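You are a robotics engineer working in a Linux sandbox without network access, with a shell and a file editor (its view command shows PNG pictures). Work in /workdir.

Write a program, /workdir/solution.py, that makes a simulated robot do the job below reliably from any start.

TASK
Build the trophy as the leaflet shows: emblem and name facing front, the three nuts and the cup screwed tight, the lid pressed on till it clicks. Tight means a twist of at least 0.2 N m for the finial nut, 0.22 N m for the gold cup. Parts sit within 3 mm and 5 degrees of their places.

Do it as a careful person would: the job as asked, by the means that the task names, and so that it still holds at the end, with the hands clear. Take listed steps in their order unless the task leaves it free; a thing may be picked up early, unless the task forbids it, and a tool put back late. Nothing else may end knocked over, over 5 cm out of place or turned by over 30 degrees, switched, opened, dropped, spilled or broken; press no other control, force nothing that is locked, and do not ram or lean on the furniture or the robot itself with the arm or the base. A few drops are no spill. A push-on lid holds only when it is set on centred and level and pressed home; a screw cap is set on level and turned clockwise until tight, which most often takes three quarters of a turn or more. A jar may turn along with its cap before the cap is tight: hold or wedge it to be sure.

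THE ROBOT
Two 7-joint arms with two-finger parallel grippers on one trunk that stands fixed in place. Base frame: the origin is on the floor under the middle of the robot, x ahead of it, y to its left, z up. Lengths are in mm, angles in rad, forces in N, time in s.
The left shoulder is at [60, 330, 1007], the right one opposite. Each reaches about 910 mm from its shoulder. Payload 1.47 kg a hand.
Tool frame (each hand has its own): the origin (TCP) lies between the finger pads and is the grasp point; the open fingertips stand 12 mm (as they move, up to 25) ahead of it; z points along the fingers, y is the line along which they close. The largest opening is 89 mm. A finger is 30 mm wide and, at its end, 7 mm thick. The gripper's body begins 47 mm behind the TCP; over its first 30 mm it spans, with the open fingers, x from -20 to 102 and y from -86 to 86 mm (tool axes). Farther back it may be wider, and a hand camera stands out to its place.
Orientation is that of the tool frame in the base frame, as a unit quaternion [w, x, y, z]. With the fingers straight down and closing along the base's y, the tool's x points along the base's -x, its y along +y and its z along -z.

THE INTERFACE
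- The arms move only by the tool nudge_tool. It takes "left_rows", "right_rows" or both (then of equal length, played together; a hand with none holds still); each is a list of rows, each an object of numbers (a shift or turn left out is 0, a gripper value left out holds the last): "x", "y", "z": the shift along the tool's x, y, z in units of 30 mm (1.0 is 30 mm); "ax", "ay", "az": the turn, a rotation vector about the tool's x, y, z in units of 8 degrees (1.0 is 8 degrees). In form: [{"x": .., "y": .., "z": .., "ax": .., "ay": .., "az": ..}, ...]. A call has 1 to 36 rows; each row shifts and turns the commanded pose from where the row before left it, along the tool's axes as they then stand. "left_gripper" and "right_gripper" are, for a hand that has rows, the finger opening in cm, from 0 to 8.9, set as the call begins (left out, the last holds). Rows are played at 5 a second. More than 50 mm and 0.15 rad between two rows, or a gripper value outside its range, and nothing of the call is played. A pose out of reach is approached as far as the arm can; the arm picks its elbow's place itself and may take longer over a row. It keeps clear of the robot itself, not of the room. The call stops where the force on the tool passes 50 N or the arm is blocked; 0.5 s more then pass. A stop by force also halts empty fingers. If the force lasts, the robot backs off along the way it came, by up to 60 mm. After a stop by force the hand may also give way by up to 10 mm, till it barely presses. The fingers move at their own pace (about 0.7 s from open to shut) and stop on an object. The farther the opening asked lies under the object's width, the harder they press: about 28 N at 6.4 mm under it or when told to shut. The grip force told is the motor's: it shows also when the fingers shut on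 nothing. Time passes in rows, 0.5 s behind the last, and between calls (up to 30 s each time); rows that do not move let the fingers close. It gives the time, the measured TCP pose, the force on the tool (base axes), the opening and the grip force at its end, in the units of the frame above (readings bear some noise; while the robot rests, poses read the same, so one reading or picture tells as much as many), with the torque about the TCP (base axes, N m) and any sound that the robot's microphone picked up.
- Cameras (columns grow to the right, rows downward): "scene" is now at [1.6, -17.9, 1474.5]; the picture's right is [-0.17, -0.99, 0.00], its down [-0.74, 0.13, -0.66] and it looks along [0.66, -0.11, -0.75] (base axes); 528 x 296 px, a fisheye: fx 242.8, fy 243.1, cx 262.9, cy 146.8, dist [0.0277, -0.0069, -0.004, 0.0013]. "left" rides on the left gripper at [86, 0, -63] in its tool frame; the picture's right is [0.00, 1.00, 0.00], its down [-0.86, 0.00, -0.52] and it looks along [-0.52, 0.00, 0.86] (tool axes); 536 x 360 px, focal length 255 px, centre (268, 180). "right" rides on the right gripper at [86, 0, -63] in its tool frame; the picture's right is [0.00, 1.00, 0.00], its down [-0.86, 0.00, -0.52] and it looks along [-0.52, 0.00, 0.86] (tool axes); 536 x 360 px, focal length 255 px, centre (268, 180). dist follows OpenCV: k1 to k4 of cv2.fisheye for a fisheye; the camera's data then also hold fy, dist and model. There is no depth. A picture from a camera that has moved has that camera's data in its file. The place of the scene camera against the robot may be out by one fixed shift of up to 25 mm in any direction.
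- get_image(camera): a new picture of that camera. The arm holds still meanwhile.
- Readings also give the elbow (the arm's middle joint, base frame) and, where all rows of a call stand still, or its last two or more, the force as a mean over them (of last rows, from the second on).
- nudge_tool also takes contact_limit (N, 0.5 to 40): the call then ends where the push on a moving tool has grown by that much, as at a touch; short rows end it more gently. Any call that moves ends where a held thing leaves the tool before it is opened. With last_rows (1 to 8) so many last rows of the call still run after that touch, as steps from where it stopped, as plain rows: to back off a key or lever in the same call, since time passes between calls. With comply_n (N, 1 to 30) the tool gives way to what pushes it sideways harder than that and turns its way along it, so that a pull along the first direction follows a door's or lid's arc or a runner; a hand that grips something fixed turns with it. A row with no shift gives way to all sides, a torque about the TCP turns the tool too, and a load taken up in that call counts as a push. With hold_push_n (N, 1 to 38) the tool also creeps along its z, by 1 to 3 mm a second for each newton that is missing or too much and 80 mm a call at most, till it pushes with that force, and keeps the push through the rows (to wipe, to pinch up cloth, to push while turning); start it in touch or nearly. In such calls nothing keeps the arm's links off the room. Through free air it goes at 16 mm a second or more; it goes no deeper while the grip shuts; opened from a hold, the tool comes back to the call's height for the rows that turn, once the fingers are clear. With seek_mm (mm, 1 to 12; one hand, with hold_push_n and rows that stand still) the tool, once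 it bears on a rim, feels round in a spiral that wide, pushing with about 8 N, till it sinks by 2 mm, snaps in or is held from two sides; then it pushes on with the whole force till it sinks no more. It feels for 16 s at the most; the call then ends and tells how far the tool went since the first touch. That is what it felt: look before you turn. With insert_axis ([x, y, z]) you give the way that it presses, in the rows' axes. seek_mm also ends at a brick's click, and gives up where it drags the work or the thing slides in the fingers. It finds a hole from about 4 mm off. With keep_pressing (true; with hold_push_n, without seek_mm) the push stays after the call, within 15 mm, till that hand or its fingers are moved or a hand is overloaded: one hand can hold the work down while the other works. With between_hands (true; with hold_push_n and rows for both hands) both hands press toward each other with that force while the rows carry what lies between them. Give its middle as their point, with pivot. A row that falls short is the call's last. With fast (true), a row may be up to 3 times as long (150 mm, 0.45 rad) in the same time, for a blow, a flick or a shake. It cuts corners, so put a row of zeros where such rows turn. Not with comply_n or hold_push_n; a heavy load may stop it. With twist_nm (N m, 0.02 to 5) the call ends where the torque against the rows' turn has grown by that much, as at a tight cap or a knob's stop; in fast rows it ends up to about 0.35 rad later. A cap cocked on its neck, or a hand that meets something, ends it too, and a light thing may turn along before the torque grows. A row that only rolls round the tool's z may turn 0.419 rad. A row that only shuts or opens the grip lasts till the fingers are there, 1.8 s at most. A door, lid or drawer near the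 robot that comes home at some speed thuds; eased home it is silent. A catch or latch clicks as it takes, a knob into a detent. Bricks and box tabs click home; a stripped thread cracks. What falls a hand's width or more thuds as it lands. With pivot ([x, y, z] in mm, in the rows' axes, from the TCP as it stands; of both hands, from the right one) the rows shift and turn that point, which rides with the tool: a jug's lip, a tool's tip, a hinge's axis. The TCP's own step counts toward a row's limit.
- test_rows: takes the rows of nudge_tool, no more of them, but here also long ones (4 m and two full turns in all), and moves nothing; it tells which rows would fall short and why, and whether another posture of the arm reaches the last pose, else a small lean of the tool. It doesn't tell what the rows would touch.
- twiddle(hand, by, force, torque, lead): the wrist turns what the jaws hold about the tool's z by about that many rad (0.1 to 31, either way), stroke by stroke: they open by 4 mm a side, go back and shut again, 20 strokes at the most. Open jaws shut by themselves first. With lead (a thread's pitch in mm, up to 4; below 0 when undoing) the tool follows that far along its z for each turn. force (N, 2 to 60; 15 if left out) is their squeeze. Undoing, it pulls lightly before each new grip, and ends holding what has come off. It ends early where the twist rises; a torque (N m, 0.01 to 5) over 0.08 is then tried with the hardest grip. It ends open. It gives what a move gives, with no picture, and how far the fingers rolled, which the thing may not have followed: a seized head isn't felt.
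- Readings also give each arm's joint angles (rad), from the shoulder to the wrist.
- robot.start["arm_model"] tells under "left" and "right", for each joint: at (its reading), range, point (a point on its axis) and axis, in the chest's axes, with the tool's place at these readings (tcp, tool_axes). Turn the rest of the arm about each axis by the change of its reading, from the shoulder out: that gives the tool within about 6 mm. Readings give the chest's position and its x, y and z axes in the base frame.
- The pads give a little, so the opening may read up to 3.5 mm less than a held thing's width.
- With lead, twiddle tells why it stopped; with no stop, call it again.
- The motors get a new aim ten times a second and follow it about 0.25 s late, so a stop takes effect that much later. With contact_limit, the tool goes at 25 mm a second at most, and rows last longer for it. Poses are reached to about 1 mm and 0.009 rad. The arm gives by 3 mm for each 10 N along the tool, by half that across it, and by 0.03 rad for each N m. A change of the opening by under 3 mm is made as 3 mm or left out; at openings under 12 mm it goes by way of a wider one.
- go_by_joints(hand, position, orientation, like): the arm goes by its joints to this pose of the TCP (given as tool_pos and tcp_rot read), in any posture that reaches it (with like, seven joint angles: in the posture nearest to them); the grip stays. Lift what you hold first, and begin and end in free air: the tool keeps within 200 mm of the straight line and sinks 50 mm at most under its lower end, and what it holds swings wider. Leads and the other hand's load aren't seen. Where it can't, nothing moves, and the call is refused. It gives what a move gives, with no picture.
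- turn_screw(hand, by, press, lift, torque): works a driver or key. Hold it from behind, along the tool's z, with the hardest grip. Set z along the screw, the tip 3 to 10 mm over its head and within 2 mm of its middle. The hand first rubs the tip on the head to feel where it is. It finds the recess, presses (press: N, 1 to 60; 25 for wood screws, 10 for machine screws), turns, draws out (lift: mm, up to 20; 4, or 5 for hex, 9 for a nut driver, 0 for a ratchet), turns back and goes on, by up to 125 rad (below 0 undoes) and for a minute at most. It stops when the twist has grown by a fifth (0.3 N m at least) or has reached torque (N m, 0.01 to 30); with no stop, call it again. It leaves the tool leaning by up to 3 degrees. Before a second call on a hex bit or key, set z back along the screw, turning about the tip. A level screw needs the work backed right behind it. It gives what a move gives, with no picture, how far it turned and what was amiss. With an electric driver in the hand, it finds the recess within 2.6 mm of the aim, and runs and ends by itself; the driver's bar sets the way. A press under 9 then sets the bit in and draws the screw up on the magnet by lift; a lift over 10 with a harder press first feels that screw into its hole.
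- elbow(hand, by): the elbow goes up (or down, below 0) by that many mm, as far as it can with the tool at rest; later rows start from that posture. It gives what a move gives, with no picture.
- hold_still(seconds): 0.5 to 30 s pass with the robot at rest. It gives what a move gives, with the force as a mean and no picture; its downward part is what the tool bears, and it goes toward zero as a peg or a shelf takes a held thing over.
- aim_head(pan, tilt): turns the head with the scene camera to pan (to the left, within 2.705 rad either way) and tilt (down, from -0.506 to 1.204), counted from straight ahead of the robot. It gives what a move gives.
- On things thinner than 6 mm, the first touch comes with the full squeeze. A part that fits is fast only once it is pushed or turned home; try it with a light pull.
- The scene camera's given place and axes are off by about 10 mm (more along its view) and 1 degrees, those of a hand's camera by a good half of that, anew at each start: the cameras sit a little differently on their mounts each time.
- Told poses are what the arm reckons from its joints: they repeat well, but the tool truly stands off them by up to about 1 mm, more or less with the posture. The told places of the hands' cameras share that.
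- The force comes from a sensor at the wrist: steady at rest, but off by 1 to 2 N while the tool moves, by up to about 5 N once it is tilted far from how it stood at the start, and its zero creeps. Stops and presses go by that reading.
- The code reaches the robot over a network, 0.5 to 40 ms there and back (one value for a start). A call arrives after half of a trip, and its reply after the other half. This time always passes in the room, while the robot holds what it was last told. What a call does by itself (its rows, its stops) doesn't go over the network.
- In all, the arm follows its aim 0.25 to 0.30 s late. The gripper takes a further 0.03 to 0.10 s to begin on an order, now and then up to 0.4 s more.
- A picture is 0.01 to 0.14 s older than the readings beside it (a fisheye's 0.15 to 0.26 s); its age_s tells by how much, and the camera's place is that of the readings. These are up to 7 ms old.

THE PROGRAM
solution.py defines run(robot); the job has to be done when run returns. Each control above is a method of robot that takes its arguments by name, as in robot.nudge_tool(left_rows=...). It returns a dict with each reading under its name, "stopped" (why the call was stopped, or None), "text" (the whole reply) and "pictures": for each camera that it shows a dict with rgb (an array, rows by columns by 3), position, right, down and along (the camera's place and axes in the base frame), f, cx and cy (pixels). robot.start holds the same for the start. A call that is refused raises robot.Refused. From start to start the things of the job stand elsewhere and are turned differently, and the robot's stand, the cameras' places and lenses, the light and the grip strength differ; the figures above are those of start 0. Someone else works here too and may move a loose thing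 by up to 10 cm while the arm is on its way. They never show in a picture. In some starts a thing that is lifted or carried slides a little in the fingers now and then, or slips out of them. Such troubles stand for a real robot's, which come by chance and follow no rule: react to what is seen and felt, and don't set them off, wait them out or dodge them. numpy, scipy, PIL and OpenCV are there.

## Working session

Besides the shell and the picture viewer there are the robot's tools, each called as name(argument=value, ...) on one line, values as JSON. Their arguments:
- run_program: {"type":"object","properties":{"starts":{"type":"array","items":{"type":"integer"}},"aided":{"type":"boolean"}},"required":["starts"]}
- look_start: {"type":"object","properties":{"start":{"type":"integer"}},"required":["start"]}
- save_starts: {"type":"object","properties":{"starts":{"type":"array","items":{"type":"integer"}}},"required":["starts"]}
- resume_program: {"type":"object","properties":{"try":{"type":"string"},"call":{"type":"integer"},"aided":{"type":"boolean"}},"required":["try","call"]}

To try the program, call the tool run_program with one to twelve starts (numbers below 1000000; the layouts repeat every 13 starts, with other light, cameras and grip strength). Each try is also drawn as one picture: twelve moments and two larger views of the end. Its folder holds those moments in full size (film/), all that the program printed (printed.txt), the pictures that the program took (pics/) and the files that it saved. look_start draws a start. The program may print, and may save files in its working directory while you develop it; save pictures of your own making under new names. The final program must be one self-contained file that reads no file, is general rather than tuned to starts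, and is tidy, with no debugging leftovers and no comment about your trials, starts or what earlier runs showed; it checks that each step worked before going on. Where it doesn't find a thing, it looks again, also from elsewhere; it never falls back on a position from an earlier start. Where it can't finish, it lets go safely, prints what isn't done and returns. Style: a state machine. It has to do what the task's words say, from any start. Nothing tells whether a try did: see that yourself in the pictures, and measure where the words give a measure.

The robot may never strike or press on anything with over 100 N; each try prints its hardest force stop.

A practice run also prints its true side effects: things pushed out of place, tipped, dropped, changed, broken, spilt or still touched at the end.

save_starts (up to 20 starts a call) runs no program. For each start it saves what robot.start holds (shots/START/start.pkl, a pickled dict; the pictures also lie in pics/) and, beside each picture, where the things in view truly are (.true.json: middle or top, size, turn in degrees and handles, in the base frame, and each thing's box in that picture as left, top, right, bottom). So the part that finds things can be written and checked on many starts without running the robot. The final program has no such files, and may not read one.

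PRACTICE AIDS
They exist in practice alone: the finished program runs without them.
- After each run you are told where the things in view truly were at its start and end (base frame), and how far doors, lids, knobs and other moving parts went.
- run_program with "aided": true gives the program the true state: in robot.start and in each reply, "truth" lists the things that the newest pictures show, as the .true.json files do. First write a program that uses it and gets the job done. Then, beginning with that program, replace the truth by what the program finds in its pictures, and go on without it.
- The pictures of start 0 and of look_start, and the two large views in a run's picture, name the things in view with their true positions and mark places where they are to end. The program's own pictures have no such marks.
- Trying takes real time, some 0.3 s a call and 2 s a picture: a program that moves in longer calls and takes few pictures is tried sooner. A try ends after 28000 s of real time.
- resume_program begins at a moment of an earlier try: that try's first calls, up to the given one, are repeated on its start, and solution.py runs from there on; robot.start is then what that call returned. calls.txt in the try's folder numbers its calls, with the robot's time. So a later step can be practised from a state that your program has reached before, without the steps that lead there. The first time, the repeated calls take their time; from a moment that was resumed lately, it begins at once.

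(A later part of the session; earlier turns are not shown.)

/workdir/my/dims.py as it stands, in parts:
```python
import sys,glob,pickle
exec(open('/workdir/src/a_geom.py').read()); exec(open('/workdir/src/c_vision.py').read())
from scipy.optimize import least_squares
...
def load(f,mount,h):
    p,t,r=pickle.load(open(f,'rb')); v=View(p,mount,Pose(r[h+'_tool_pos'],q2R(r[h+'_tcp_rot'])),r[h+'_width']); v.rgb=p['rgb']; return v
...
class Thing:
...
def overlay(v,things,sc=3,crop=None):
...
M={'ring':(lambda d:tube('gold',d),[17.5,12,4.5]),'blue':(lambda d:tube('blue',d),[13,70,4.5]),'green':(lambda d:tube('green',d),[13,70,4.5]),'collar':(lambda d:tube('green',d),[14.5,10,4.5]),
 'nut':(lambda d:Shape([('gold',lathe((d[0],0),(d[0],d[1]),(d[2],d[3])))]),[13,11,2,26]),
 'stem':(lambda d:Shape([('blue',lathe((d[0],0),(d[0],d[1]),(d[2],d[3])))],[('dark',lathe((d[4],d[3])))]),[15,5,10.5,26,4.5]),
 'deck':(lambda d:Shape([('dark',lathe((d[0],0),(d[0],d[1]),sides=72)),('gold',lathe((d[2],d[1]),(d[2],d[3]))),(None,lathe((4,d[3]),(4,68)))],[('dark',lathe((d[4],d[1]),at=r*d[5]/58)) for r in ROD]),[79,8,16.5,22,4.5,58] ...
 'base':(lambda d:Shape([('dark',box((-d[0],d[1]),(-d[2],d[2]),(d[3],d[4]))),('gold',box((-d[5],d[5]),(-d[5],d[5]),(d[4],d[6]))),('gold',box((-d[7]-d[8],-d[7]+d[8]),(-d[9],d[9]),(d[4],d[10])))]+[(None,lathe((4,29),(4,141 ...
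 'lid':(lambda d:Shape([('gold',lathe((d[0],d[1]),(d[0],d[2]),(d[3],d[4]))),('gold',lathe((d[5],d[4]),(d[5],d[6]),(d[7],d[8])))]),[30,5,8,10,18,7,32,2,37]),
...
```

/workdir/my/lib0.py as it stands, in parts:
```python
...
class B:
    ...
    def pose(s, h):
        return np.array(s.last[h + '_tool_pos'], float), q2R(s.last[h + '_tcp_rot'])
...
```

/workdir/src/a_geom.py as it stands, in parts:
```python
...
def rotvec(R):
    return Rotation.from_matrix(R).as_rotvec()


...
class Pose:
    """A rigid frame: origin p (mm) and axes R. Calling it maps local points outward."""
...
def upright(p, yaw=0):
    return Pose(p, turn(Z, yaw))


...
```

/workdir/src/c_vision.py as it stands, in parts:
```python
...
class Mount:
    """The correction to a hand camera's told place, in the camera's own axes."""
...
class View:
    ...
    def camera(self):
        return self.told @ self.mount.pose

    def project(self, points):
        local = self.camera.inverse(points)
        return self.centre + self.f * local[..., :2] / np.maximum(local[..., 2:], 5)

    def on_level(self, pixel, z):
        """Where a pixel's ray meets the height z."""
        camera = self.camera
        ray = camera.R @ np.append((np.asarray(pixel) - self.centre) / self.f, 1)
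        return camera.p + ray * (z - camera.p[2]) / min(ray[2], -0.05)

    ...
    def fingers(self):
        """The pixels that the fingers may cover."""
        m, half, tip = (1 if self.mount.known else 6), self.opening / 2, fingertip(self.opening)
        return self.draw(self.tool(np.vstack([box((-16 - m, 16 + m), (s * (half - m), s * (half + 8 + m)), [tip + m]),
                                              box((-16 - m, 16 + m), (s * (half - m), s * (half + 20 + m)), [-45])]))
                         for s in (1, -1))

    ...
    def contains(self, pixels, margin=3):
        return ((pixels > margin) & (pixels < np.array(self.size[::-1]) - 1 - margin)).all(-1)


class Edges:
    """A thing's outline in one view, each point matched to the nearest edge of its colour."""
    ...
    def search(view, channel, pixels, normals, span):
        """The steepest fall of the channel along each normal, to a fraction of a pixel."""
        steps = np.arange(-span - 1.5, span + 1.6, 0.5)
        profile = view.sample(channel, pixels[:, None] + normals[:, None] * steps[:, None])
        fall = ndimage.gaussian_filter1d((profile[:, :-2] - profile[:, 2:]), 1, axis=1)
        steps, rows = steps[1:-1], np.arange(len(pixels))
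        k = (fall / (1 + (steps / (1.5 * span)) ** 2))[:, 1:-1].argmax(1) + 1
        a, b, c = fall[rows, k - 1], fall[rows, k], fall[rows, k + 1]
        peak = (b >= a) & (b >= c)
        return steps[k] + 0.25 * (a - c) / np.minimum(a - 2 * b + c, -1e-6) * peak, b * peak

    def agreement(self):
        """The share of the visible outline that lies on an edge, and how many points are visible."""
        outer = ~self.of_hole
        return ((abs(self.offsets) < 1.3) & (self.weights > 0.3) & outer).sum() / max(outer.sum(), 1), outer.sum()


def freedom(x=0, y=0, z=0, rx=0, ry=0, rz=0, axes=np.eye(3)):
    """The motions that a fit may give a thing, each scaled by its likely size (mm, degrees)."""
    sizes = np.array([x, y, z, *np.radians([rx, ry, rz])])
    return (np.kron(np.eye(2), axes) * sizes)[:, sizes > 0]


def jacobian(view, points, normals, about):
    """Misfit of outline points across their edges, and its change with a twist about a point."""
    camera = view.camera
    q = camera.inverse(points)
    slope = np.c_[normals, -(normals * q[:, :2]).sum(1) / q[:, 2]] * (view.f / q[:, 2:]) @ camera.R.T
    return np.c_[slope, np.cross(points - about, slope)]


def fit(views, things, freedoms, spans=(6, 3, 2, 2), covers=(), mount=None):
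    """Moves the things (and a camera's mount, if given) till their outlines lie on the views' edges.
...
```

```bash
cd /workdir; python3 - <<'E'
import json,glob
for f in sorted(glob.glob('shots/0/*.true.json')+glob.glob('shots/0/pics/*.true.json')):
    d=json.load(open(f)); print(f)
    for o in (d if isinstance(d,list) else d.get('things',d)): print({a:b for a,b in o.items() if a!='box'})
E
tail -c 2500 runs/007_start0/printed.txt; ls runs/007_start0
```

```text
shots/0/pics/000_left.true.json
{'name': 'gold ring', 'centre': [610.0, 43.0, 746.0], 'size': [36.0, 34.0, 12.0], 'yaw': -80.0, 'tilt': 0, 'foot_top_z': [740.0, 752.0]}
{'name': 'gold ring', 'centre': [735.0, 105.0, 746.0], 'size': [36.0, 34.0, 12.0], 'yaw': -94.0, 'tilt': 0, 'foot_top_z': [740.0, 752.0]}
{'name': 'blue column', 'centre': [805.0, 133.0, 775.0], 'size': [27.0, 26.0, 70.0], 'yaw': -73.0, 'tilt': 0, 'foot_top_z': [740.0, 810.0]}
{'name': 'gold ring', 'centre': [643.0, 120.0, 746.0], 'size': [36.0, 34.0, 12.0], 'yaw': -88.0, 'tilt': 0, 'foot_top_z': [740.0, 752.0]}
{'name': 'gold ring', 'centre': [604.0, 177.0, 746.0], 'size': [36.0, 34.0, 12.0], 'yaw': -105.0, 'tilt': 0, 'foot_top_z': [740.0, 752.0]}
{'name': 'blue column', 'centre': [742.0, 160.0, 775.0], 'size': [27.0, 26.0, 70.0], 'yaw': -92.0, 'tilt': 0, 'foot_top_z': [740.0, 810.0]}
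{'name': 'gold ring', 'centre': [590.0, 259.0, 746.0], 'size': [36.0, 34.0, 12.0], 'yaw': -96.0, 'tilt': 0, 'foot_top_z': [740.0, 752.0]}
{'name': 'gold ring', 'centre': [687.0, 255.0, 746.0], 'size': [36.0, 34.0, 12.0], 'yaw': -69.0, 'tilt': 0, 'foot_top_z': [740.0, 752.0]}
{'name': 'green column', 'centre': [768.0, 261.0, 775.0], 'size': [27.0, 26.0, 70.0], 'yaw': -88.0, 'tilt': 0, 'foot_top_z': [740.0, 810.0]}
{'name': 'emblem medallion', 'centre': [800.0, 346.0, 768.0], 'size': [42.0, 22.0, 57.0], 'yaw': -120.0, 'tilt': 0, 'foot_top_z': [740.0, 797.0]}
{'name': 'name plate', 'centre': [665.0, 365.0, 763.0], 'size': [80.0, 4.0, 34.0], 'yaw': -94.0, 'tilt': 0, 'foot_top_z': [746.0, 780.0]}
{'name': 'trophy deck', 'centre': [747.0, -228.0, 774.0], 'size': [160.0, 160.0, 68.0], 'yaw': -83.0, 'tilt': 0, 'foot_top_z': [740.0, 808.0]}
{'name': 'cup stem', 'centre': [612.0, -295.0, 753.0], 'size': [31.0, 29.0, 26.0], 'yaw': -101.0, 'tilt': 0, 'foot_top_z': [740.0, 766.0]}
{'name': 'finial nut', 'centre': [596.0, -123.0, 753.0], 'size': [26.0, 26.0, 26.0], 'yaw': -65.0, 'tilt': 0, 'foot_top_z': [740.0, 766.0]}
{'name': 'finial nut', 'centre': [594.0, -182.0, 753.0], 'size': [26.0, 26.0, 26.0], 'yaw': -85.0, 'tilt': 0, 'foot_top_z': [740.0, 766.0]}
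{'name': 'finial nut', 'centre': [592.0, -243.0, 753.0], 'size': [26.0, 26.0, 26.0], 'yaw': -113.0, 'tilt': 0, 'foot_top_z': [740.0, 766.0]}
shots/0/pics/000_right.true.json
{'name': 'gold ring', 'centre': [610.0, 43.0, 746.0], 'size': [36.0, 34.0, 12.0], 'yaw': -80.0, 'tilt': 0, 'foot_top_z': [740.0, 752.0]}
{'name': 'gold ring', 'centre': [735.0, 105.0, 746.0], 'size': [36.0, 34.0, 12.0], 'yaw': -94.0, 'tilt': 0, 'foot_top_z': [740.0, 752.0]}
{'name': 'blue column', 'centre': [805.0, 133.0, 775.0], 'size': [27.0, 26.0, 70.0], 'yaw': -73.0, 'tilt': 0, 'foot_top_z': [740.0, 810.0]}
{'name': 'gold ring', 'centre': [643.0, 120.0, 746.0], 'size': [36.0, 34.0, 12.0], 'yaw': -88.0, 'tilt': 0, 'foot_top_z': [740.0, 752.0]}
{'name': 'gold ring', 'centre': [604.0, 177.0, 746.0], 'size': [36.0, 34.0, 12.0], 'yaw': -105.0, 'tilt': 0, 'foot_top_z': [740.0, 752.0]}
{'name': 'blue column', 'centre': [742.0, 160.0, 775.0], 'size': [27.0, 26.0, 70.0], 'yaw': -92.0, 'tilt': 0, 'foot_top_z': [740.0, 810.0]}
{'name': 'gold ring', 'centre': [590.0, 259.0, 746.0], 'size': [36.0, 34.0, 12.0], 'yaw': -96.0, 'tilt': 0, 'foot_top_z': [740.0, 752.0]}
{'name': 'gold ring', 'centre': [687.0, 255.0, 746.0], 'size': [36.0, 34.0, 12.0], 'yaw': -69.0, 'tilt': 0, 'foot_top_z': [740.0, 752.0]}
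{'name': 'green column', 'centre': [768.0, 261.0, 775.0], 'size': [27.0, 26.0, 70.0], 'yaw': -88.0, 'tilt': 0, 'foot_top_z': [740.0, 810.0]}
{'name': 'emblem medallion', 'centre': [800.0, 346.0, 768.0], 'size': [42.0, 22.0, 57.0], 'yaw': -120.0, 'tilt': 0, 'foot_top_z': [740.0, 797.0]}
{'name': 'name plate', 'centre': [665.0, 365.0, 763.0], 'size': [80.0, 4.0, 34.0], 'yaw': -94.0, 'tilt': 0, 'foot_top_z': [746.0, 780.0]}
{'name': 'trophy deck', 'centre': [747.0, -228.0, 774.0], 'size': [160.0, 160.0, 68.0], 'yaw': -83.0, 'tilt': 0, 'foot_top_z': [740.0, 808.0]}
{'name': 'cup stem', 'centre': [612.0, -295.0, 753.0], 'size': [31.0, 29.0, 26.0], 'yaw': -101.0, 'tilt': 0, 'foot_top_z': [740.0, 766.0]}
{'name': 'finial nut', 'centre': [596.0, -123.0, 753.0], 'size': [26.0, 26.0, 26.0], 'yaw': -65.0, 'tilt': 0, 'foot_top_z': [740.0, 766.0]}
{'name': 'finial nut', 'centre': [594.0, -182.0, 753.0], 'size': [26.0, 26.0, 26.0], 'yaw': -85.0, 'tilt': 0, 'foot_top_z': [740.0, 766.0]}
{'name': 'finial nut', 'centre': [592.0, -243.0, 753.0], 'size': [26.0, 26.0, 26.0], 'yaw': -113.0, 'tilt': 0, 'foot_top_z': [740.0, 766.0]}
shots/0/pics/000_scene.true.json
{'name': 'gold ring', 'centre': [610.0, 43.0, 746.0], 'size': [36.0, 34.0, 12.0], 'yaw': -80.0, 'tilt': 0, 'foot_top_z': [740.0, 752.0]}
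{'name': 'gold ring', 'centre': [735.0, 105.0, 746.0], 'size': [36.0, 34.0, 12.0], 'yaw': -94.0, 'tilt': 0, 'foot_top_z': [740.0, 752.0]}
{'name': 'blue column', 'centre': [805.0, 133.0, 775.0], 'size': [27.0, 26.0, 70.0], 'yaw': -73.0, 'tilt': 0, 'foot_top_z': [740.0, 810.0]}
{'name': 'gold ring', 'centre': [643.0, 120.0, 746.0], 'size': [36.0, 34.0, 12.0], 'yaw': -88.0, 'tilt': 0, 'foot_top_z': [740.0, 752.0]}
{'name': 'gold ring', 'centre': [604.0, 177.0, 746.0], 'size': [36.0, 34.0, 12.0], 'yaw': -105.0, 'tilt': 0, 'foot_top_z': [740.0, 752.0]}
{'name': 'blue column', 'centre': [742.0, 160.0, 775.0], 'size': [27.0, 26.0, 70.0], 'yaw': -92.0, 'tilt': 0, 'foot_top_z': [740.0, 810.0]}
{'name': 'gold ring', 'centre': [590.0, 259.0, 746.0], 'size': [36.0, 34.0, 12.0], 'yaw': -96.0, 'tilt': 0, 'foot_top_z': [740.0, 752.0]}
{'name': 'gold ring', 'centre': [687.0, 255.0, 746.0], 'size': [36.0, 34.0, 12.0], 'yaw': -69.0, 'tilt': 0, 'foot_top_z': [740.0, 752.0]}
{'name': 'green column', 'centre': [768.0, 261.0, 775.0], 'size': [27.0, 26.0, 70.0], 'yaw': -88.0, 'tilt': 0, 'foot_top_z': [740.0, 810.0]}
{'name': 'emblem medallion', 'centre': [800.0, 346.0, 768.0], 'size': [42.0, 22.0, 57.0], 'yaw': -120.0, 'tilt': 0, 'foot_top_z': [740.0, 797.0]}
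{'name': 'name plate', 'centre': [665.0, 365.0, 763.0], 'size': [80.0, 4.0, 34.0], 'yaw': -94.0, 'tilt': 0, 'foot_top_z': [746.0, 780.0]}
{'name': 'trophy deck', 'centre': [747.0, -228.0, 774.0], 'size': [160.0, 160.0, 68.0], 'yaw': -83.0, 'tilt': 0, 'foot_top_z': [740.0, 808.0]}
{'name': 'cup stem', 'centre': [612.0, -295.0, 753.0], 'size': [31.0, 29.0, 26.0], 'yaw': -101.0, 'tilt': 0, 'foot_top_z': [740.0, 766.0]}
{'name': 'finial nut', 'centre': [596.0, -123.0, 753.0], 'size': [26.0, 26.0, 26.0], 'yaw': -65.0, 'tilt': 0, 'foot_top_z': [740.0, 766.0]}
{'name': 'finial nut', 'centre': [594.0, -182.0, 753.0], 'size': [26.0, 26.0, 26.0], 'yaw': -85.0, 'tilt': 0, 'foot_top_z': [740.0, 766.0]}
{'name': 'finial nut', 'centre': [592.0, -243.0, 753.0], 'size': [26.0, 26.0, 26.0], 'yaw': -113.0, 'tilt': 0, 'foot_top_z': [740.0, 766.0]}
ve left [740 -10 950] err [-27.2 112.5 -17.1] [1.62 3.1  5.23] F [0.4, -0.2, 0.5] w 88.9 None t 33.0 []
move left [660 -10 940] err [-0.8  0.3 -0.1] [-0.06  0.08 -0.16] F [0.3, 0.2, 0.3] w 88.9 None t 34.6 []
move left [600 100 880] err [ 0.6  1.1 -0.4] [ 0.05 -0.14  0.18] F [-0.2, 0.8, 0.3] w 88.9 None t 37.3 []
move left [ 480  330 1020] err [ 1.  -0.1  0.5] [-0.11 -0.11 -0.34] F [0.0, -0.4, 0.1] w 88.9 None t 40.5 []
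move right [ 640 -330  950] err [-0.5  0.2  0.4] [ 0.09 -0.04  0.13] F [-0.1, 0.4, -0.1] w 88.9 None t 42.2 []
move right [ 640 -150  960] err [ 0.7 -0.5  0. ] [-0.09  0.12 -0.38] F [0.1, -0.1, 0.2] w 88.9 None t 43.8 []
move right [720 -25 960] err [ 0.3 -0.1  1.1] [-0.18 -0.17  0.59] F [-0.1, 0.7, -0.2] w 88.9 None t 46.0 []
move right [ 740 -230  880] err [-1.3  2.2 -1. ] [ 0.14 -0.13 -0.08] F [0.0, 0.3, -0.1] w 88.9 None t 48.5 []
move right [ 600 -180  840] err [-0.1 -0.4  0.3] [ 0.02  0.3  -0.11] F [-0.1, 0.1, 0.2] w 88.9 None t 50.7 []
move right [ 600 -180  840] err [-0.6 -0.7 -0.5] [ 0.01 -0.    0.04] F [0.0, 0.3, -0.1] w 88.9 None t 53.3 []
move right [ 600 -240  840] err [0.3 0.2 0.5] [ 0.4  -0.38 -0.35] F [-0.1, 0.2, -0.4] w 88.9 None t 57.5 []
move right [ 650 -330  830] err [-0.4 -0.1 -0.7] [-0.27  0.18  0.17] F [0.4, 0.6, -0.4] w 88.9 None t 60.6 []
move right [ 740 -380  840] err [ 0.  -0.1 -0.2] [-0.03  0.2   0.11] F [-0.9, 0.8, -0.3] w 88.9 None t 61.9 []
move right [ 840 -420  880] err [ 0.1 -0.3  1. ] [ 0.29 -0.02 -0.15] F [0.0, 0.2, 0.3] w 88.9 None t 63.1 []
move right [ 820 -420  850] err [-0.4  0.2  0.3] [-0.12 -0.35  0.19] F [-0.1, 0.2, -0.1] w 88.9 None t 64.7 []
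move right [ 600 -180  800] err [-0.4  0.2 -0.2] [ 0.03  0.32 -0.25] F [-0.5, 0.2, 0.2] w 88.9 None t 67.2 []
move right [ 700 -370  810] err [ 1.3 -0.2  0.5] [0.2  0.   0.19] F [-0.4, 0.3, -0.3] w 88.9 None t 69.0 []
move right [ 600 -330  950] err [0.6 1.8 0.2] [-0.34 -0.28 -0.06] F [0.0, 0.3, -0.4] w 88.9 None t 71.7 []
move right [ 600 -330  950] err [ 0.1 -0.3  0. ] [-0.25  0.19  0.07] F [-0.1, 0.1, 0.0] w 60.0 None t 73.0 []
move right [ 600 -330  950] err [0.2 0.1 0.1] [ 0.25  0.19 -0.07] F [-0.1, 0.2, 0.0] w 35.0 None t 75.8 []
move right [ 600 -330  950] err [0.2 0.1 0.1] [ 0.25  0.19 -0.07] F [-0.1, 0.3, 0.1] w 25.8 None t 78.1 []
move right [ 600 -330  950] err [-0.7 -0.5 -0.4] [-0.23 -0.28 -0.04] F [0.2, -0.2, -0.4] w 9.9 None t 80.4 []
move right [ 600 -330  950] err [ 0.5 -0.3  0.7] [-0.23 -0.28 -0.04] F [-0.3, 0.0, 0.2] w 0.0 None t 82.7 []
calls.txt
film
film.png
l00.pkl
l01.pkl
l02.pkl
l03.pkl
l04.pkl
l05.pkl
l06.pkl
l07.pkl
l08.pkl
l09.pkl
l10.pkl
l11.pkl
l12.pkl
l13.pkl
pics
printed.txt
r00.pkl
r01.pkl
r02.pkl
r03.pkl
r04.pkl
r05.pkl
r06.pkl
r07.pkl
r08.pkl
r09.pkl
r10.pkl
r11.pkl
r12.pkl
solution.py
w00.pkl
w10.pkl
w26.pkl
w35.pkl
w60.pkl
```

```bash
cd /workdir/my; cat > dims2.py <<'E'
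from dims import *
import time
ml,mr=Mount(),Mount()
L=[load(f,ml,'left') for f in sorted(glob.glob('/workdir/runs/007_start0/l[0-9]*.pkl')+glob.glob('/workdir/runs/010_start0/l0*.pkl'))]
R=[load(f,mr,'right') for f in sorted(glob.glob('/workdir/runs/007_start0/r[0-9]*.pkl')+glob.glob('/workdir/runs/010_start0/r0*.pkl'))]
cal=pickle.load(open('/workdir/my/cal0.pkl','rb'))
for m,k in ((ml,'l'),(mr,'r')): m.pose=Pose(cal[k][:3],Rotation.from_rotvec(cal[k][3:]).as_matrix()); m.known=True
T=[('ring',p,0) for p in [(610,43),(735,105),(643,120),(604,177),(590,259),(687,255)]]+[('blue',(805,133),0),('blue',(742,160),0),('green',(768,261),0),('medal',(800,346),-30),('deck',(747,-228),7),('stem',(612,-295),0),('collar',(675,-383),0),('base',(745.2,-25.7),0)]+[('nut',p,0) for p in [(596,-123),(594,-182),(592,-243)]]
v=R[-6]; 
for nm,uv,z in (('lid',(252,136),752),('cup',(285,28),806)):
    T.append((nm,v.on_level(uv,z)[:2],25 if nm=='cup' else 0)); print(T[-1])
D={k:np.array(m[1],float) for k,m in M.items()}
things=[Thing(M[k][0](D[k]),upright((*p,740),y)) for k,p,y in T]
fr=[freedom(x=3,y=3,rz=5 if k in('medal','deck','base') else 0) for k,_,_ in T]
for rep in range(3):
    t0=time.time()
    good=[i for i,t in enumerate(T) if t[0] in('ring','blue','green','stem','collar','nut')]
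    fit(L,[things[i] for i in good],[fr[i] for i in good],mount=ml,spans=(3,2,2)); 
    for V,m in ((R,mr),):
        import copy
        fit(V,[copy.copy(things[i]) for i in good],[fr[i] for i in good],mount=m,spans=(3,2,2))
    print('time',time.time()-t0,[ (m.pose.p.round(2),np.degrees(rotvec(m.pose.R)).round(2)) for m in (ml,mr)])
    sc=fit(L+R,things,fr,spans=(4,2))
    for k in M:
        idx=[i for i,t in enumerate(T) if t[0]==k]
        # dimension fit: edge points are re-measured for each trial shape
        obs=[]
        for i in idx:
            for v in L+R:
                if not v.contains(v.project(things[i].middle),-30): continue
                e=Edges(v,things[i],v.fingers().astype(np.float32),3); m=e.weights>.5
                if m.sum()<5: continue
                obs.append((v,i,e.local[m],e.normals[m],e.pixels[m]))
        base=M[k][0](D[k]); P0=np.vstack([p for _,p in base.solids+base.holes])
        dP=[(np.vstack([p for _,p in (lambda s:s.solids+s.holes)(M[k][0](D[k]+np.eye(len(D[k]))[j]))])-P0) for j in range(len(D[k]))]
        A=[];b=[]
        for v,i,loc,n,px in obs:
            d=np.linalg.norm(loc[:,None]-P0[None],axis=2); w=1/(d+1e-3)**4; 
            if k=='base': w=1/(d+1e-3)**2*(d<=np.sort(d,1)[:,7:8])
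            W=things[i].pose(loc); J=jacobian(v,W,n,W[0])[:,:3]@things[i].pose.R
            if k=='base':
                # points on box edges: displacement by matching coordinates
                rows=[]
                for j in range(len(dP)):
                    disp=np.zeros_like(loc)
                    for ax in range(3):
                        same=abs(loc[:,None,ax]-P0[None,:,ax])<1e-6; dd=np.where(same,d,1e9); kk=dd.argmin(1); disp[:,ax]=np.where(same.any(1),dP[j][kk,ax],0)
                    rows.append((J*disp).sum(1))
                A.append(np.array(rows).T)
            else:
                w/=w.sum(1,keepdims=True); A.append(np.array([(J*(w@q)).sum(1) for q in dP]).T)
            b.append(((px-v.project(W))*n).sum(1))
        A=np.vstack(A);b=np.concatenate(b)
        r=least_squares(lambda x:np.r_[A@x-b,x*1.0],np.zeros(A.shape[1]),loss='cauchy',f_scale=.5)
        D[k]=D[k]+r.x
        for i in idx: things[i].shape=M[k][0](D[k])
        if rep==2: print(k,D[k].round(2),'mad',np.median(abs(r.fun)).round(2),[(things[i].pose.p[:2].round(1).tolist(),round(things[i].pose.yaw,1),round(sc[i][0],2)) for i in idx])
pickle.dump((D,[(T[i][0],t.pose.p,t.pose.R) for i,t in enumerate(things)],[(m.pose.p,m.pose.R) for m in (ml,mr)]),open('dims.pkl','wb'))
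cv2.imwrite('v.png',np.vstack([overlay(L[12],things),overlay(R[11],things)]))
E
python3 dims2.py
```

```text
('lid', array([ 745.66347433, -377.24024079]), 0)
('cup', array([ 856.85757302, -427.12674371]), 25)
time 1.8527390956878662 [(array([ 2.56, -2.97, -1.04]), array([ 0.21,  0.86, -0.2 ])), (array([-5.57,  2.06, -4.64]), array([-0.67, -0.17, -0.15]))]
time 1.8508460521697998 [(array([ 2.59, -2.87, -0.8 ]), array([ 0.24,  0.87, -0.17])), (array([-5.54,  2.29, -4.15]), array([-0.67, -0.17, -0.12]))]
time 2.0015761852264404 [(array([ 2.63, -2.86, -0.65]), array([ 0.26,  0.86, -0.17])), (array([-5.59,  2.32, -4.  ]), array([-0.68, -0.16, -0.11]))]
ring [17.06 11.72  3.83] mad 0.33 [([610.6, 42.5], 0.0, np.float64(0.66)), ([735.4, 105.0], 0.0, np.float64(0.63)), ([643.1, 119.8], 0.0, np.float64(0.71)), ([604.4, 177.0], 0.0, np.float64(0.73)), ([590.4, 259.2], 0.0, np.float64(0.69)), ([687.5, 255.2], 0.0, np.float64(0.69))]
blue [12.44 70.01  4.  ] mad 0.33 [([805.2, 133.4], 0.0, np.float64(0.57)), ([742.4, 160.1], 0.0, np.float64(0.57))]
green [12.88 69.88  4.09] mad 0.27 [([768.3, 261.4], 0.0, np.float64(0.69))]
collar [14.39  9.39  3.97] mad 0.34 [([675.8, -382.8], 0.0, np.float64(0.69))]
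nut [12.36 12.33  2.02 25.38] mad 0.32 [([596.3, -123.5], 0.0, np.float64(0.73)), ([593.7, -182.8], 0.0, np.float64(0.71)), ([591.9, -243.6], 0.0, np.float64(0.73))]
stem [14.11  6.43 10.46 25.73  3.86] mad 0.29 [([612.5, -295.3], 0.0, np.float64(0.63))]
deck [79.44  9.43 16.77 24.46  4.49 57.96] mad 0.33 [([747.0, -228.2], 7.4, np.float64(0.76))]
base [87.97 82.13 80.65  3.4  28.82 15.89 36.56 74.34  7.21 44.88 37.57] mad 0.35 [([746.2, -25.7], -0.0, np.float64(0.69))]
lid [29.5   5.32  8.12  9.96 18.01  6.73 31.86  2.37 37.96] mad 0.22 [([745.9, -377.4], 0.0, np.float64(0.74))]
medal [10.16 10.61 14.66 20.54  3.89  4.11 35.88] mad 0.35 [([800.6, 346.4], -28.8, np.float64(0.65))]
cup [15.1  12.82 18.17 14.73 19.7  26.9  33.62 29.48 44.84 30.13 66.54] mad 0.5 [([861.2, -427.6], 25.0, np.float64(0.28))]
```

View /workdir/my/v.png

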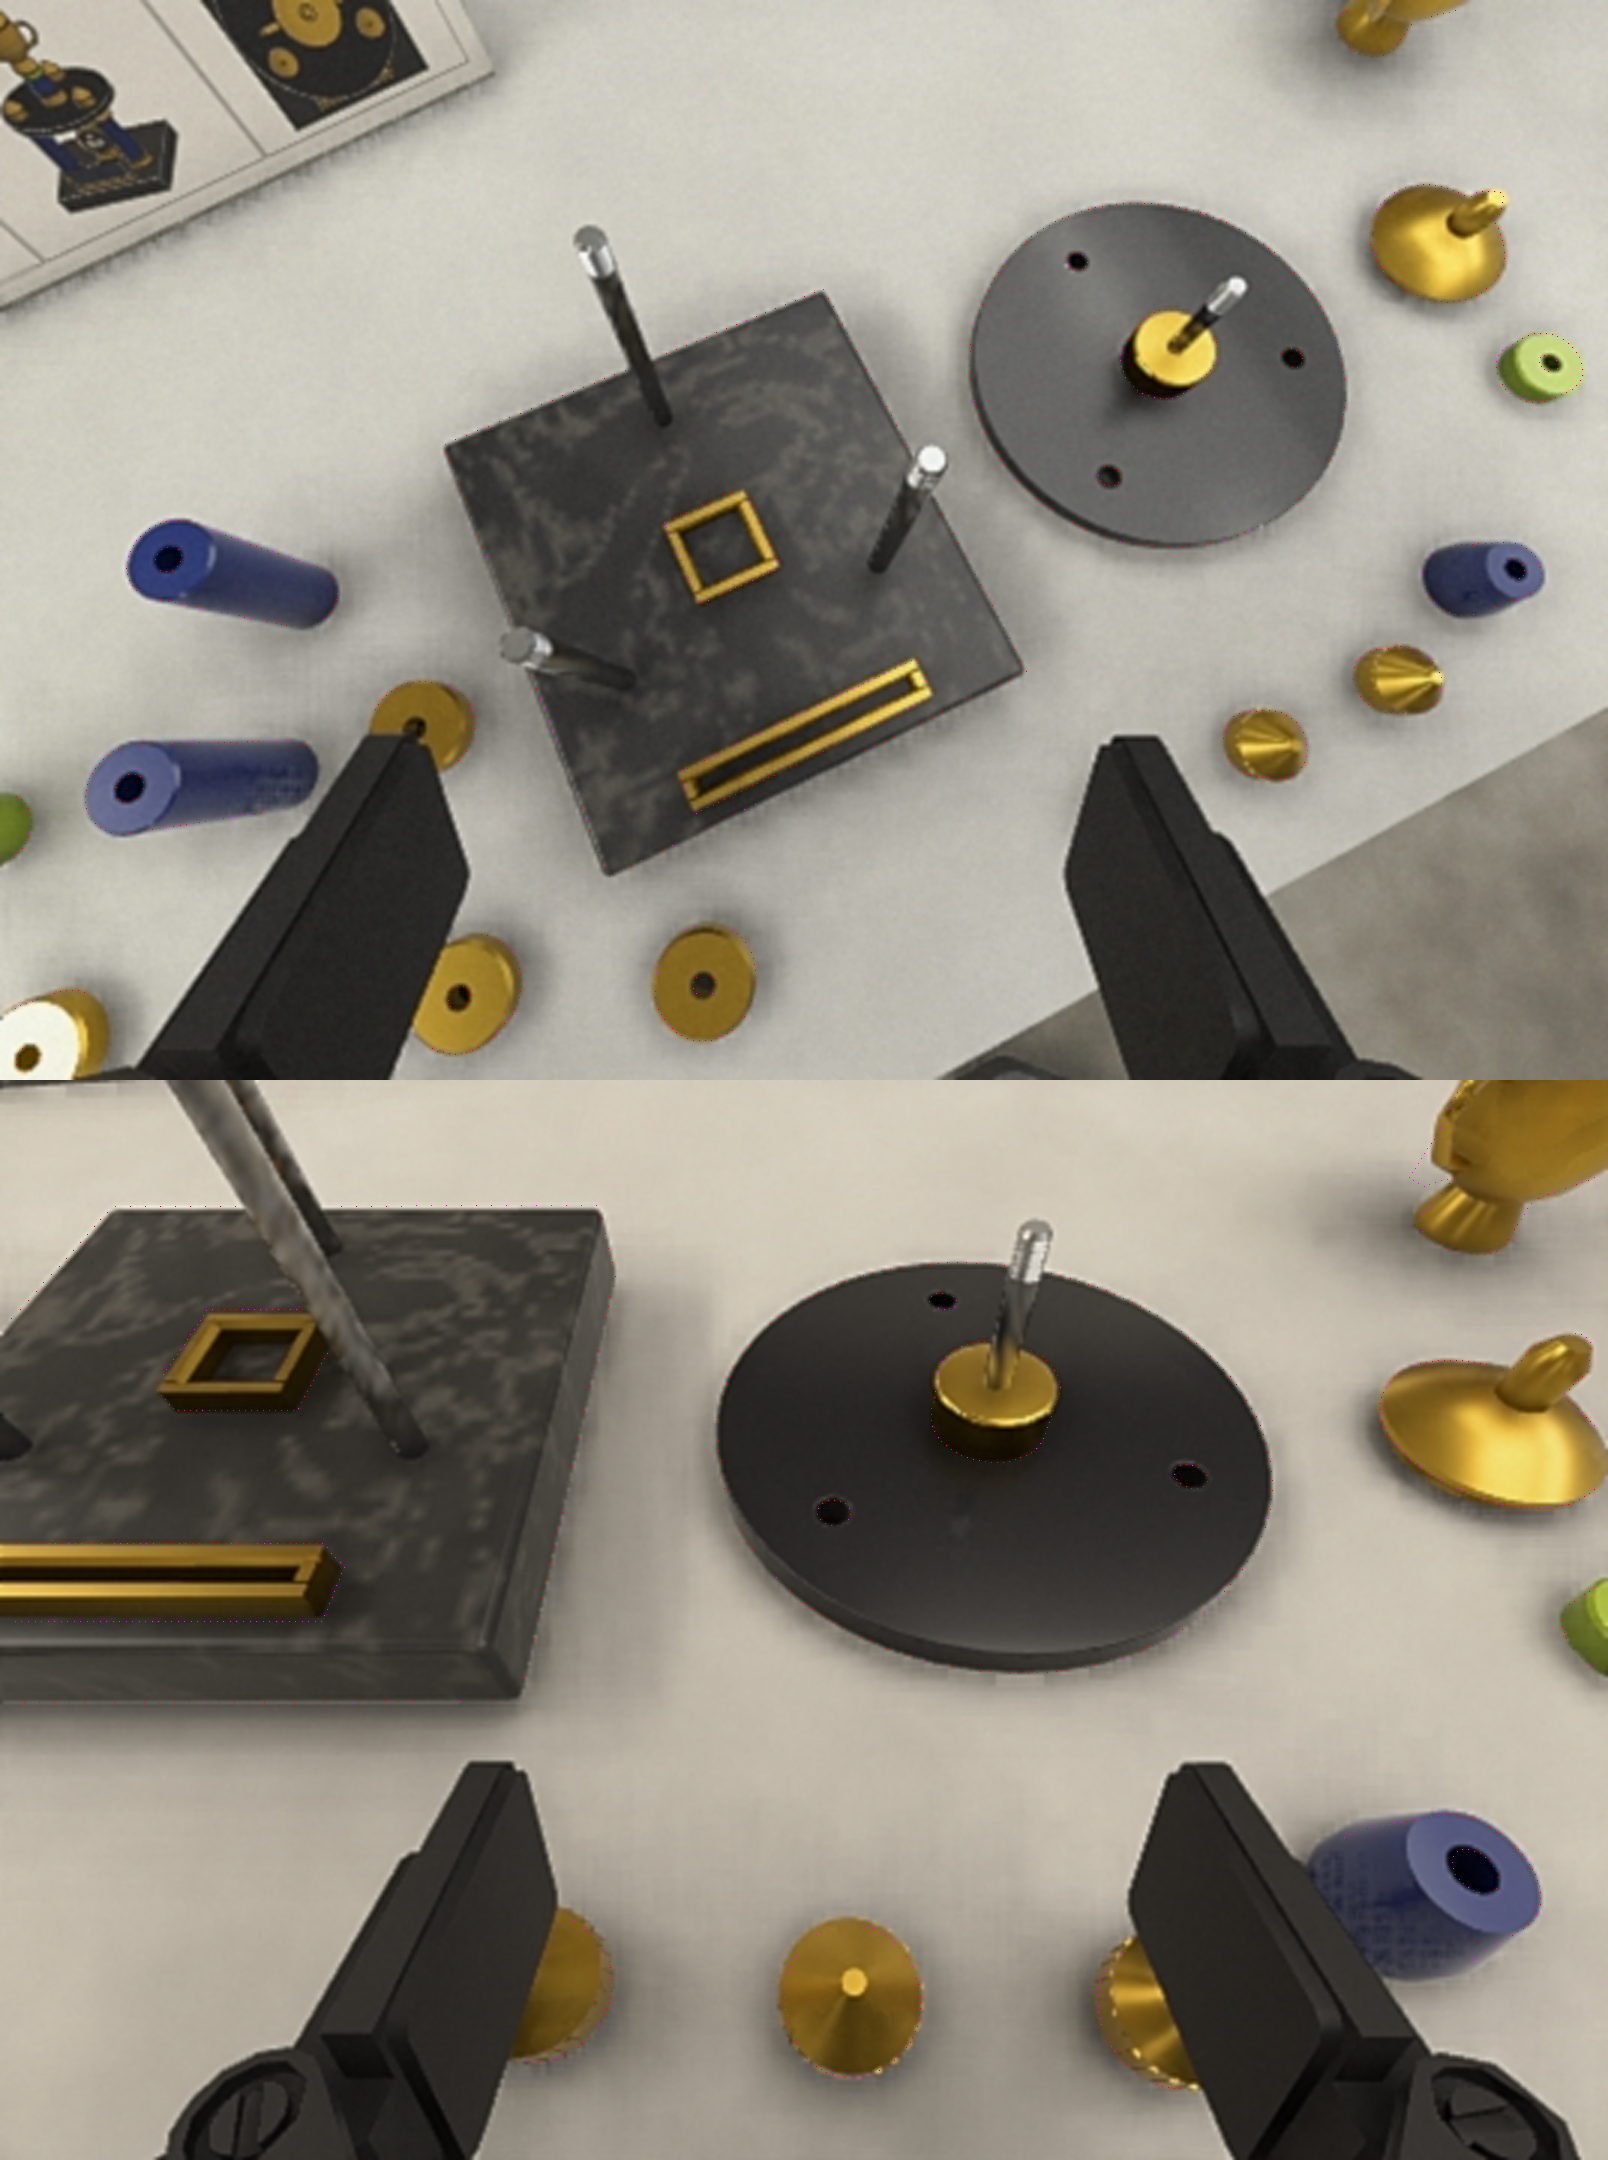

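```bash
cd /workdir/my; cat > dims3.py <<'E'
from dims import *
import copy
D,TT,MM=pickle.load(open('dims.pkl','rb'))
ml,mr=Mount(),Mount()
for m,(p,R) in zip((ml,mr),MM): m.pose=Pose(p,R); m.known=True
fl=sorted(glob.glob('/workdir/runs/007_start0/l[0-9]*.pkl')+glob.glob('/workdir/runs/010_start0/l0*.pkl')); fr=sorted(glob.glob('/workdir/runs/007_start0/r[0-9]*.pkl')+glob.glob('/workdir/runs/010_start0/r0*.pkl'))
L=[load(f,ml,'left') for f in fl]; R=[load(f,mr,'right') for f in fr]
things=[Thing(M[k][0](D[k]),Pose(p,Rr)) for k,p,Rr in TT if k not in('cup','medal','base','deck')]
for f,v in zip(fl+fr,L+R):
    hid=v.fingers().astype(np.float32); out=[]
    for t in things:
        if not v.contains(v.project(t.middle),20): continue
        e=Edges(v,t,hid,3); m=e.weights>.5
        if m.sum()<30: continue
        A=np.c_[e.normals[m],np.ones(m.sum())]; r=least_squares(lambda x:A@x-e.offsets[m],np.zeros(3),loss='cauchy',f_scale=.4)
        out.append([*r.x,np.median(abs(r.fun)),m.mean()])
    out=np.array(out)
    if len(out): print(f[14:],len(out),'shift',out[:,:2].mean(0).round(2),'sd',out[:,:2].std(0).round(2),'rad',out[:,2].mean().round(2),'mad',out[:,3].mean().round(2),'strong',out[:,4].mean().round(2))
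E
python3 dims3.py
```

```text
007_start0/l00.pkl 9 shift [ 0.15 -0.01] sd [0.11 0.12] rad -0.07 mad 0.16 strong 0.84
007_start0/l01.pkl 9 shift [ 0.27 -0.23] sd [0.41 0.26] rad -0.07 mad 0.16 strong 0.79
007_start0/l02.pkl 8 shift [ 0.   -0.11] sd [0.12 0.21] rad 0.07 mad 0.21 strong 0.8
007_start0/l03.pkl 3 shift [-0.47  0.13] sd [0.19 0.08] rad 0.16 mad 0.19 strong 0.86
007_start0/l04.pkl 6 shift [0.24 0.34] sd [0.19 0.16] rad 0.21 mad 0.2 strong 0.82
007_start0/l05.pkl 4 shift [0.13 0.3 ] sd [0.16 0.15] rad 0.08 mad 0.22 strong 0.83
007_start0/l06.pkl 1 shift [-0.01 -0.31] sd [0. 0.] rad -0.06 mad 0.16 strong 0.86
007_start0/l07.pkl 3 shift [ 0.16 -0.79] sd [0.36 0.4 ] rad -0.06 mad 0.17 strong 0.83
007_start0/l08.pkl 2 shift [ 0.43 -0.21] sd [0.   0.07] rad 0.31 mad 0.17 strong 0.78
007_start0/l09.pkl 4 shift [0.21 0.87] sd [0.19 0.15] rad 0.22 mad 0.22 strong 0.61
007_start0/l10.pkl 8 shift [-0.01  0.14] sd [0.27 0.07] rad -0.07 mad 0.15 strong 0.81
007_start0/l11.pkl 8 shift [-0.08  0.19] sd [0.25 0.06] rad -0.11 mad 0.15 strong 0.8
007_start0/l12.pkl 8 shift [0.17 0.12] sd [0.47 0.13] rad -0.18 mad 0.14 strong 0.83
007_start0/l13.pkl 7 shift [ 0.59 -0.09] sd [0.38 0.28] rad -0.08 mad 0.21 strong 0.76
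010_start0/l00.pkl 7 shift [0.24 0.25] sd [0.14 0.1 ] rad -0.3 mad 0.18 strong 0.81
010_start0/l01.pkl 11 shift [0.02 0.  ] sd [0.26 0.1 ] rad -0.21 mad 0.17 strong 0.87
010_start0/l02.pkl 8 shift [-0.25 -0.04] sd [0.15 0.14] rad 0.07 mad 0.17 strong 0.82
010_start0/l03.pkl 8 shift [0.13 0.05] sd [0.14 0.1 ] rad -0.16 mad 0.16 strong 0.87
010_start0/l04.pkl 4 shift [-0.29 -0.37] sd [0.21 0.13] rad -0.11 mad 0.15 strong 0.82
010_start0/l05.pkl 8 shift [-0.24  0.14] sd [0.25 0.13] rad -0.13 mad 0.17 strong 0.8
007_start0/r00.pkl 4 shift [ 0.27 -0.23] sd [0.18 0.11] rad -0.01 mad 0.11 strong 0.92
007_start0/r01.pkl 6 shift [-0.13 -0.15] sd [0.14 0.07] rad -0.17 mad 0.14 strong 0.9
007_start0/r02.pkl 7 shift [0.51 0.06] sd [0.18 0.13] rad -0.27 mad 0.17 strong 0.74
007_start0/r03.pkl 1 shift [0.03 0.04] sd [0. 0.] rad -0.08 mad 0.08 strong 0.9
007_start0/r04.pkl 4 shift [-0.05 -0.14] sd [0.12 0.09] rad 0.27 mad 0.09 strong 0.83
007_start0/r05.pkl 4 shift [0.12 0.21] sd [0.12 0.02] rad 0.23 mad 0.16 strong 0.83
007_start0/r06.pkl 4 shift [0.18 0.29] sd [0.25 0.16] rad 0.12 mad 0.16 strong 0.78
007_start0/r07.pkl 3 shift [-0.26 -0.34] sd [0.16 0.1 ] rad 0.23 mad 0.18 strong 0.78
007_start0/r08.pkl 2 shift [0.24 0.22] sd [0.23 0.05] rad -0.02 mad 0.18 strong 0.82
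007_start0/r11.pkl 3 shift [-0.61 -0.47] sd [0.13 0.68] rad 0.44 mad 0.21 strong 0.69
007_start0/r12.pkl 2 shift [-0.54 -0.28] sd [0.35 0.25] rad 0.27 mad 0.19 strong 0.88
010_start0/r00.pkl 3 shift [0.16 0.09] sd [0.13 0.05] rad -0.22 mad 0.1 strong 0.89
010_start0/r01.pkl 8 shift [ 0.05 -0.  ] sd [0.09 0.13] rad -0.37 mad 0.14 strong 0.84
010_start0/r02.pkl 6 shift [-0.17 -0.  ] sd [0.15 0.2 ] rad -0.16 mad 0.14 strong 0.91
010_start0/r03.pkl 3 shift [ 0.33 -0.16] sd [0.18 0.17] rad 0.12 mad 0.13 strong 0.84
010_start0/r04.pkl 2 shift [0.01 0.03] sd [0.03 0.08] rad -0.12 mad 0.15 strong 0.85
010_start0/r05.pkl 6 shift [-0.05  0.13] sd [0.07 0.22] rad -0.26 mad 0.15 strong 0.86
```

```bash
cd /workdir/my; python3 - <<'E'
s=open('/workdir/src/c_vision.py').read()
old=s[s.index("        steps, rows = steps[1:-1]"):s.index("    def agreement")]
new='''        a, b, c, steps = fall[:, :-2], fall[:, 1:-1], fall[:, 2:], steps[2:-2]
        peaks = b * ((b >= a) & (b >= c))
        best = np.arange(len(pixels)), (peaks / (1 + (steps / (1.5 * span)) ** 2)).argmax(1)
        fraction = np.clip((a - c)[best] / np.minimum((a - 2 * b + c)[best], -1e-6), -1, 1)
        return steps[best[1]] + 0.25 * fraction, peaks[best]

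'''
open('/workdir/src/c_vision.py','w').write(s.replace(old,new))
E
cat > dims4.py <<'E'
from dims import *
D,TT,MM=pickle.load(open('dims.pkl','rb'))
ml,mr=Mount(),Mount()
for m,(p,R) in zip((ml,mr),MM): m.pose=Pose(p,R); m.known=True
fl=sorted(glob.glob('/workdir/runs/007_start0/l[0-9]*.pkl')+glob.glob('/workdir/runs/010_start0/l0*.pkl')); fr=sorted(glob.glob('/workdir/runs/007_start0/r[0-9]*.pkl')+glob.glob('/workdir/runs/010_start0/r0*.pkl'))
L=[load(f,ml,'left') for f in fl]; R=[load(f,mr,'right') for f in fr]
for ex,dk in ((0.5,0.5),(0.25,1),(0,1.5)):
  for v in L+R:
    rgb=v.rgb.astype(np.float32); high,low=rgb.max(2),rgb.min(2)
    table = (high - low < 0.25 * high) & (high < 250) & (high > 0.6 * np.percentile(high, 80))
    rgb=cv2.GaussianBlur(rgb*(200/np.median(rgb[table],0)),(0,0),.6); r,g,b=rgb.transpose(2,0,1); light=rgb.max(2)
    ch=((r+g)/2-b)/200/((light+20)/200)**ex
    v.channels={'gold':ch,'green':ch,'blue':-ch,'dark':-(light/200)**dk}
  print('--',ex,dk)
  for k0 in ('ring','blue','green','nut','stem','collar','deck'):
    rows={0:[],1:[]}
    for k,p,Rr in TT:
      if k!=k0: continue
      t=Thing(M[k][0](D[k]),Pose(p,Rr))
      for v in L+R:
        if not v.contains(v.project(t.middle),20): continue
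        e=Edges(v,t,v.fingers().astype(np.float32),3)
        for hole in (0,1):
          m=(e.weights>.5)&(e.of_hole==hole)
          if k=='deck' and not hole: m&=np.hypot(*e.local[:,:2].T)>50
          if m.sum()<11: continue
          A=np.c_[e.normals[m],np.ones(m.sum())]; r=least_squares(lambda x:A@x-e.offsets[m],np.zeros(3),loss='cauchy',f_scale=.4)
          rows[hole].append([v.f/np.linalg.norm(t.middle-v.camera.p),r.x[2],np.median(abs(r.fun)),np.hypot(*r.x[:2]),m.sum()/(e.of_hole==hole).sum()])
    for hole,o in rows.items():
      if len(o)>3:
        o=np.array(o); c=np.polyfit(o[:,0],o[:,1],1); print(k0,'hole' if hole else 'out ',len(o),'dr mm %.2f bias px %.2f mad %.2f shift %.2f strong %.2f'%(c[0],c[1],o[:,2].mean(),np.median(o[:,3]),o[:,4].mean()))
E
python3 dims4.py
```

```text
-- 0.5 0.5
ring out  92 dr mm 0.84 bias px -0.80 mad 0.18 shift 0.37 strong 0.98
ring hole 83 dr mm 0.94 bias px -0.81 mad 0.05 shift 0.30 strong 1.00
blue out  32 dr mm 2.00 bias px -1.84 mad 0.17 shift 0.33 strong 0.83
blue hole 28 dr mm 0.70 bias px -0.66 mad 0.05 shift 0.30 strong 1.00
green out  16 dr mm 1.01 bias px -1.01 mad 0.13 shift 0.27 strong 0.99
green hole 16 dr mm 0.71 bias px -0.71 mad 0.04 shift 0.28 strong 1.00
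nut out  39 dr mm 1.16 bias px -1.14 mad 0.15 shift 0.28 strong 1.00
stem out  13 dr mm 1.48 bias px -1.38 mad 0.14 shift 0.31 strong 0.96
stem hole 13 dr mm 1.07 bias px -1.03 mad 0.07 shift 0.38 strong 1.00
collar out  11 dr mm 0.65 bias px -0.65 mad 0.16 shift 0.26 strong 1.00
collar hole 11 dr mm 0.99 bias px -0.95 mad 0.05 shift 0.44 strong 1.00
deck out  15 dr mm -0.24 bias px 0.19 mad 0.12 shift 0.33 strong 0.71
deck hole 13 dr mm 0.22 bias px -0.38 mad 0.17 shift 0.40 strong 0.78
-- 0.25 1
ring out  92 dr mm 0.77 bias px -0.79 mad 0.18 shift 0.38 strong 0.98
ring hole 83 dr mm 0.93 bias px -0.60 mad 0.04 shift 0.29 strong 1.00
blue out  32 dr mm 1.92 bias px -1.72 mad 0.16 shift 0.38 strong 0.76
blue hole 28 dr mm 0.77 bias px -0.50 mad 0.05 shift 0.28 strong 1.00
green out  16 dr mm 0.92 bias px -0.91 mad 0.12 shift 0.26 strong 0.99
green hole 16 dr mm 0.72 bias px -0.54 mad 0.04 shift 0.28 strong 1.00
nut out  39 dr mm 1.08 bias px -1.09 mad 0.16 shift 0.28 strong 1.00
stem out  13 dr mm 1.54 bias px -1.44 mad 0.15 shift 0.35 strong 0.93
stem hole 13 dr mm 1.05 bias px -0.76 mad 0.06 shift 0.38 strong 1.00
collar out  11 dr mm 0.61 bias px -0.64 mad 0.17 shift 0.26 strong 1.00
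collar hole 11 dr mm 0.94 bias px -0.71 mad 0.04 shift 0.41 strong 1.00
deck out  15 dr mm -0.18 bias px 0.25 mad 0.11 shift 0.28 strong 0.71
deck hole 13 dr mm 0.21 bias px -0.22 mad 0.15 shift 0.35 strong 0.78
-- 0 1.5
ring out  92 dr mm 0.66 bias px -0.79 mad 0.18 shift 0.36 strong 0.98
ring hole 83 dr mm 0.92 bias px -0.42 mad 0.05 shift 0.30 strong 1.00
blue out  32 dr mm 1.68 bias px -1.45 mad 0.17 shift 0.40 strong 0.68
blue hole 28 dr mm 0.82 bias px -0.36 mad 0.05 shift 0.29 strong 1.00
green out  16 dr mm 0.81 bias px -0.79 mad 0.13 shift 0.25 strong 0.99
green hole 16 dr mm 0.71 bias px -0.38 mad 0.05 shift 0.29 strong 1.00
nut out  39 dr mm 1.12 bias px -1.12 mad 0.16 shift 0.34 strong 1.00
stem out  13 dr mm 1.69 bias px -1.56 mad 0.16 shift 0.42 strong 0.85
stem hole 13 dr mm 1.03 bias px -0.54 mad 0.06 shift 0.39 strong 1.00
collar out  11 dr mm 0.52 bias px -0.61 mad 0.17 shift 0.36 strong 1.00
collar hole 11 dr mm 0.90 bias px -0.51 mad 0.04 shift 0.39 strong 1.00
deck out  15 dr mm -0.16 bias px 0.33 mad 0.11 shift 0.27 strong 0.71
deck hole 12 dr mm 0.49 bias px -0.42 mad 0.16 shift 0.36 strong 0.77
```

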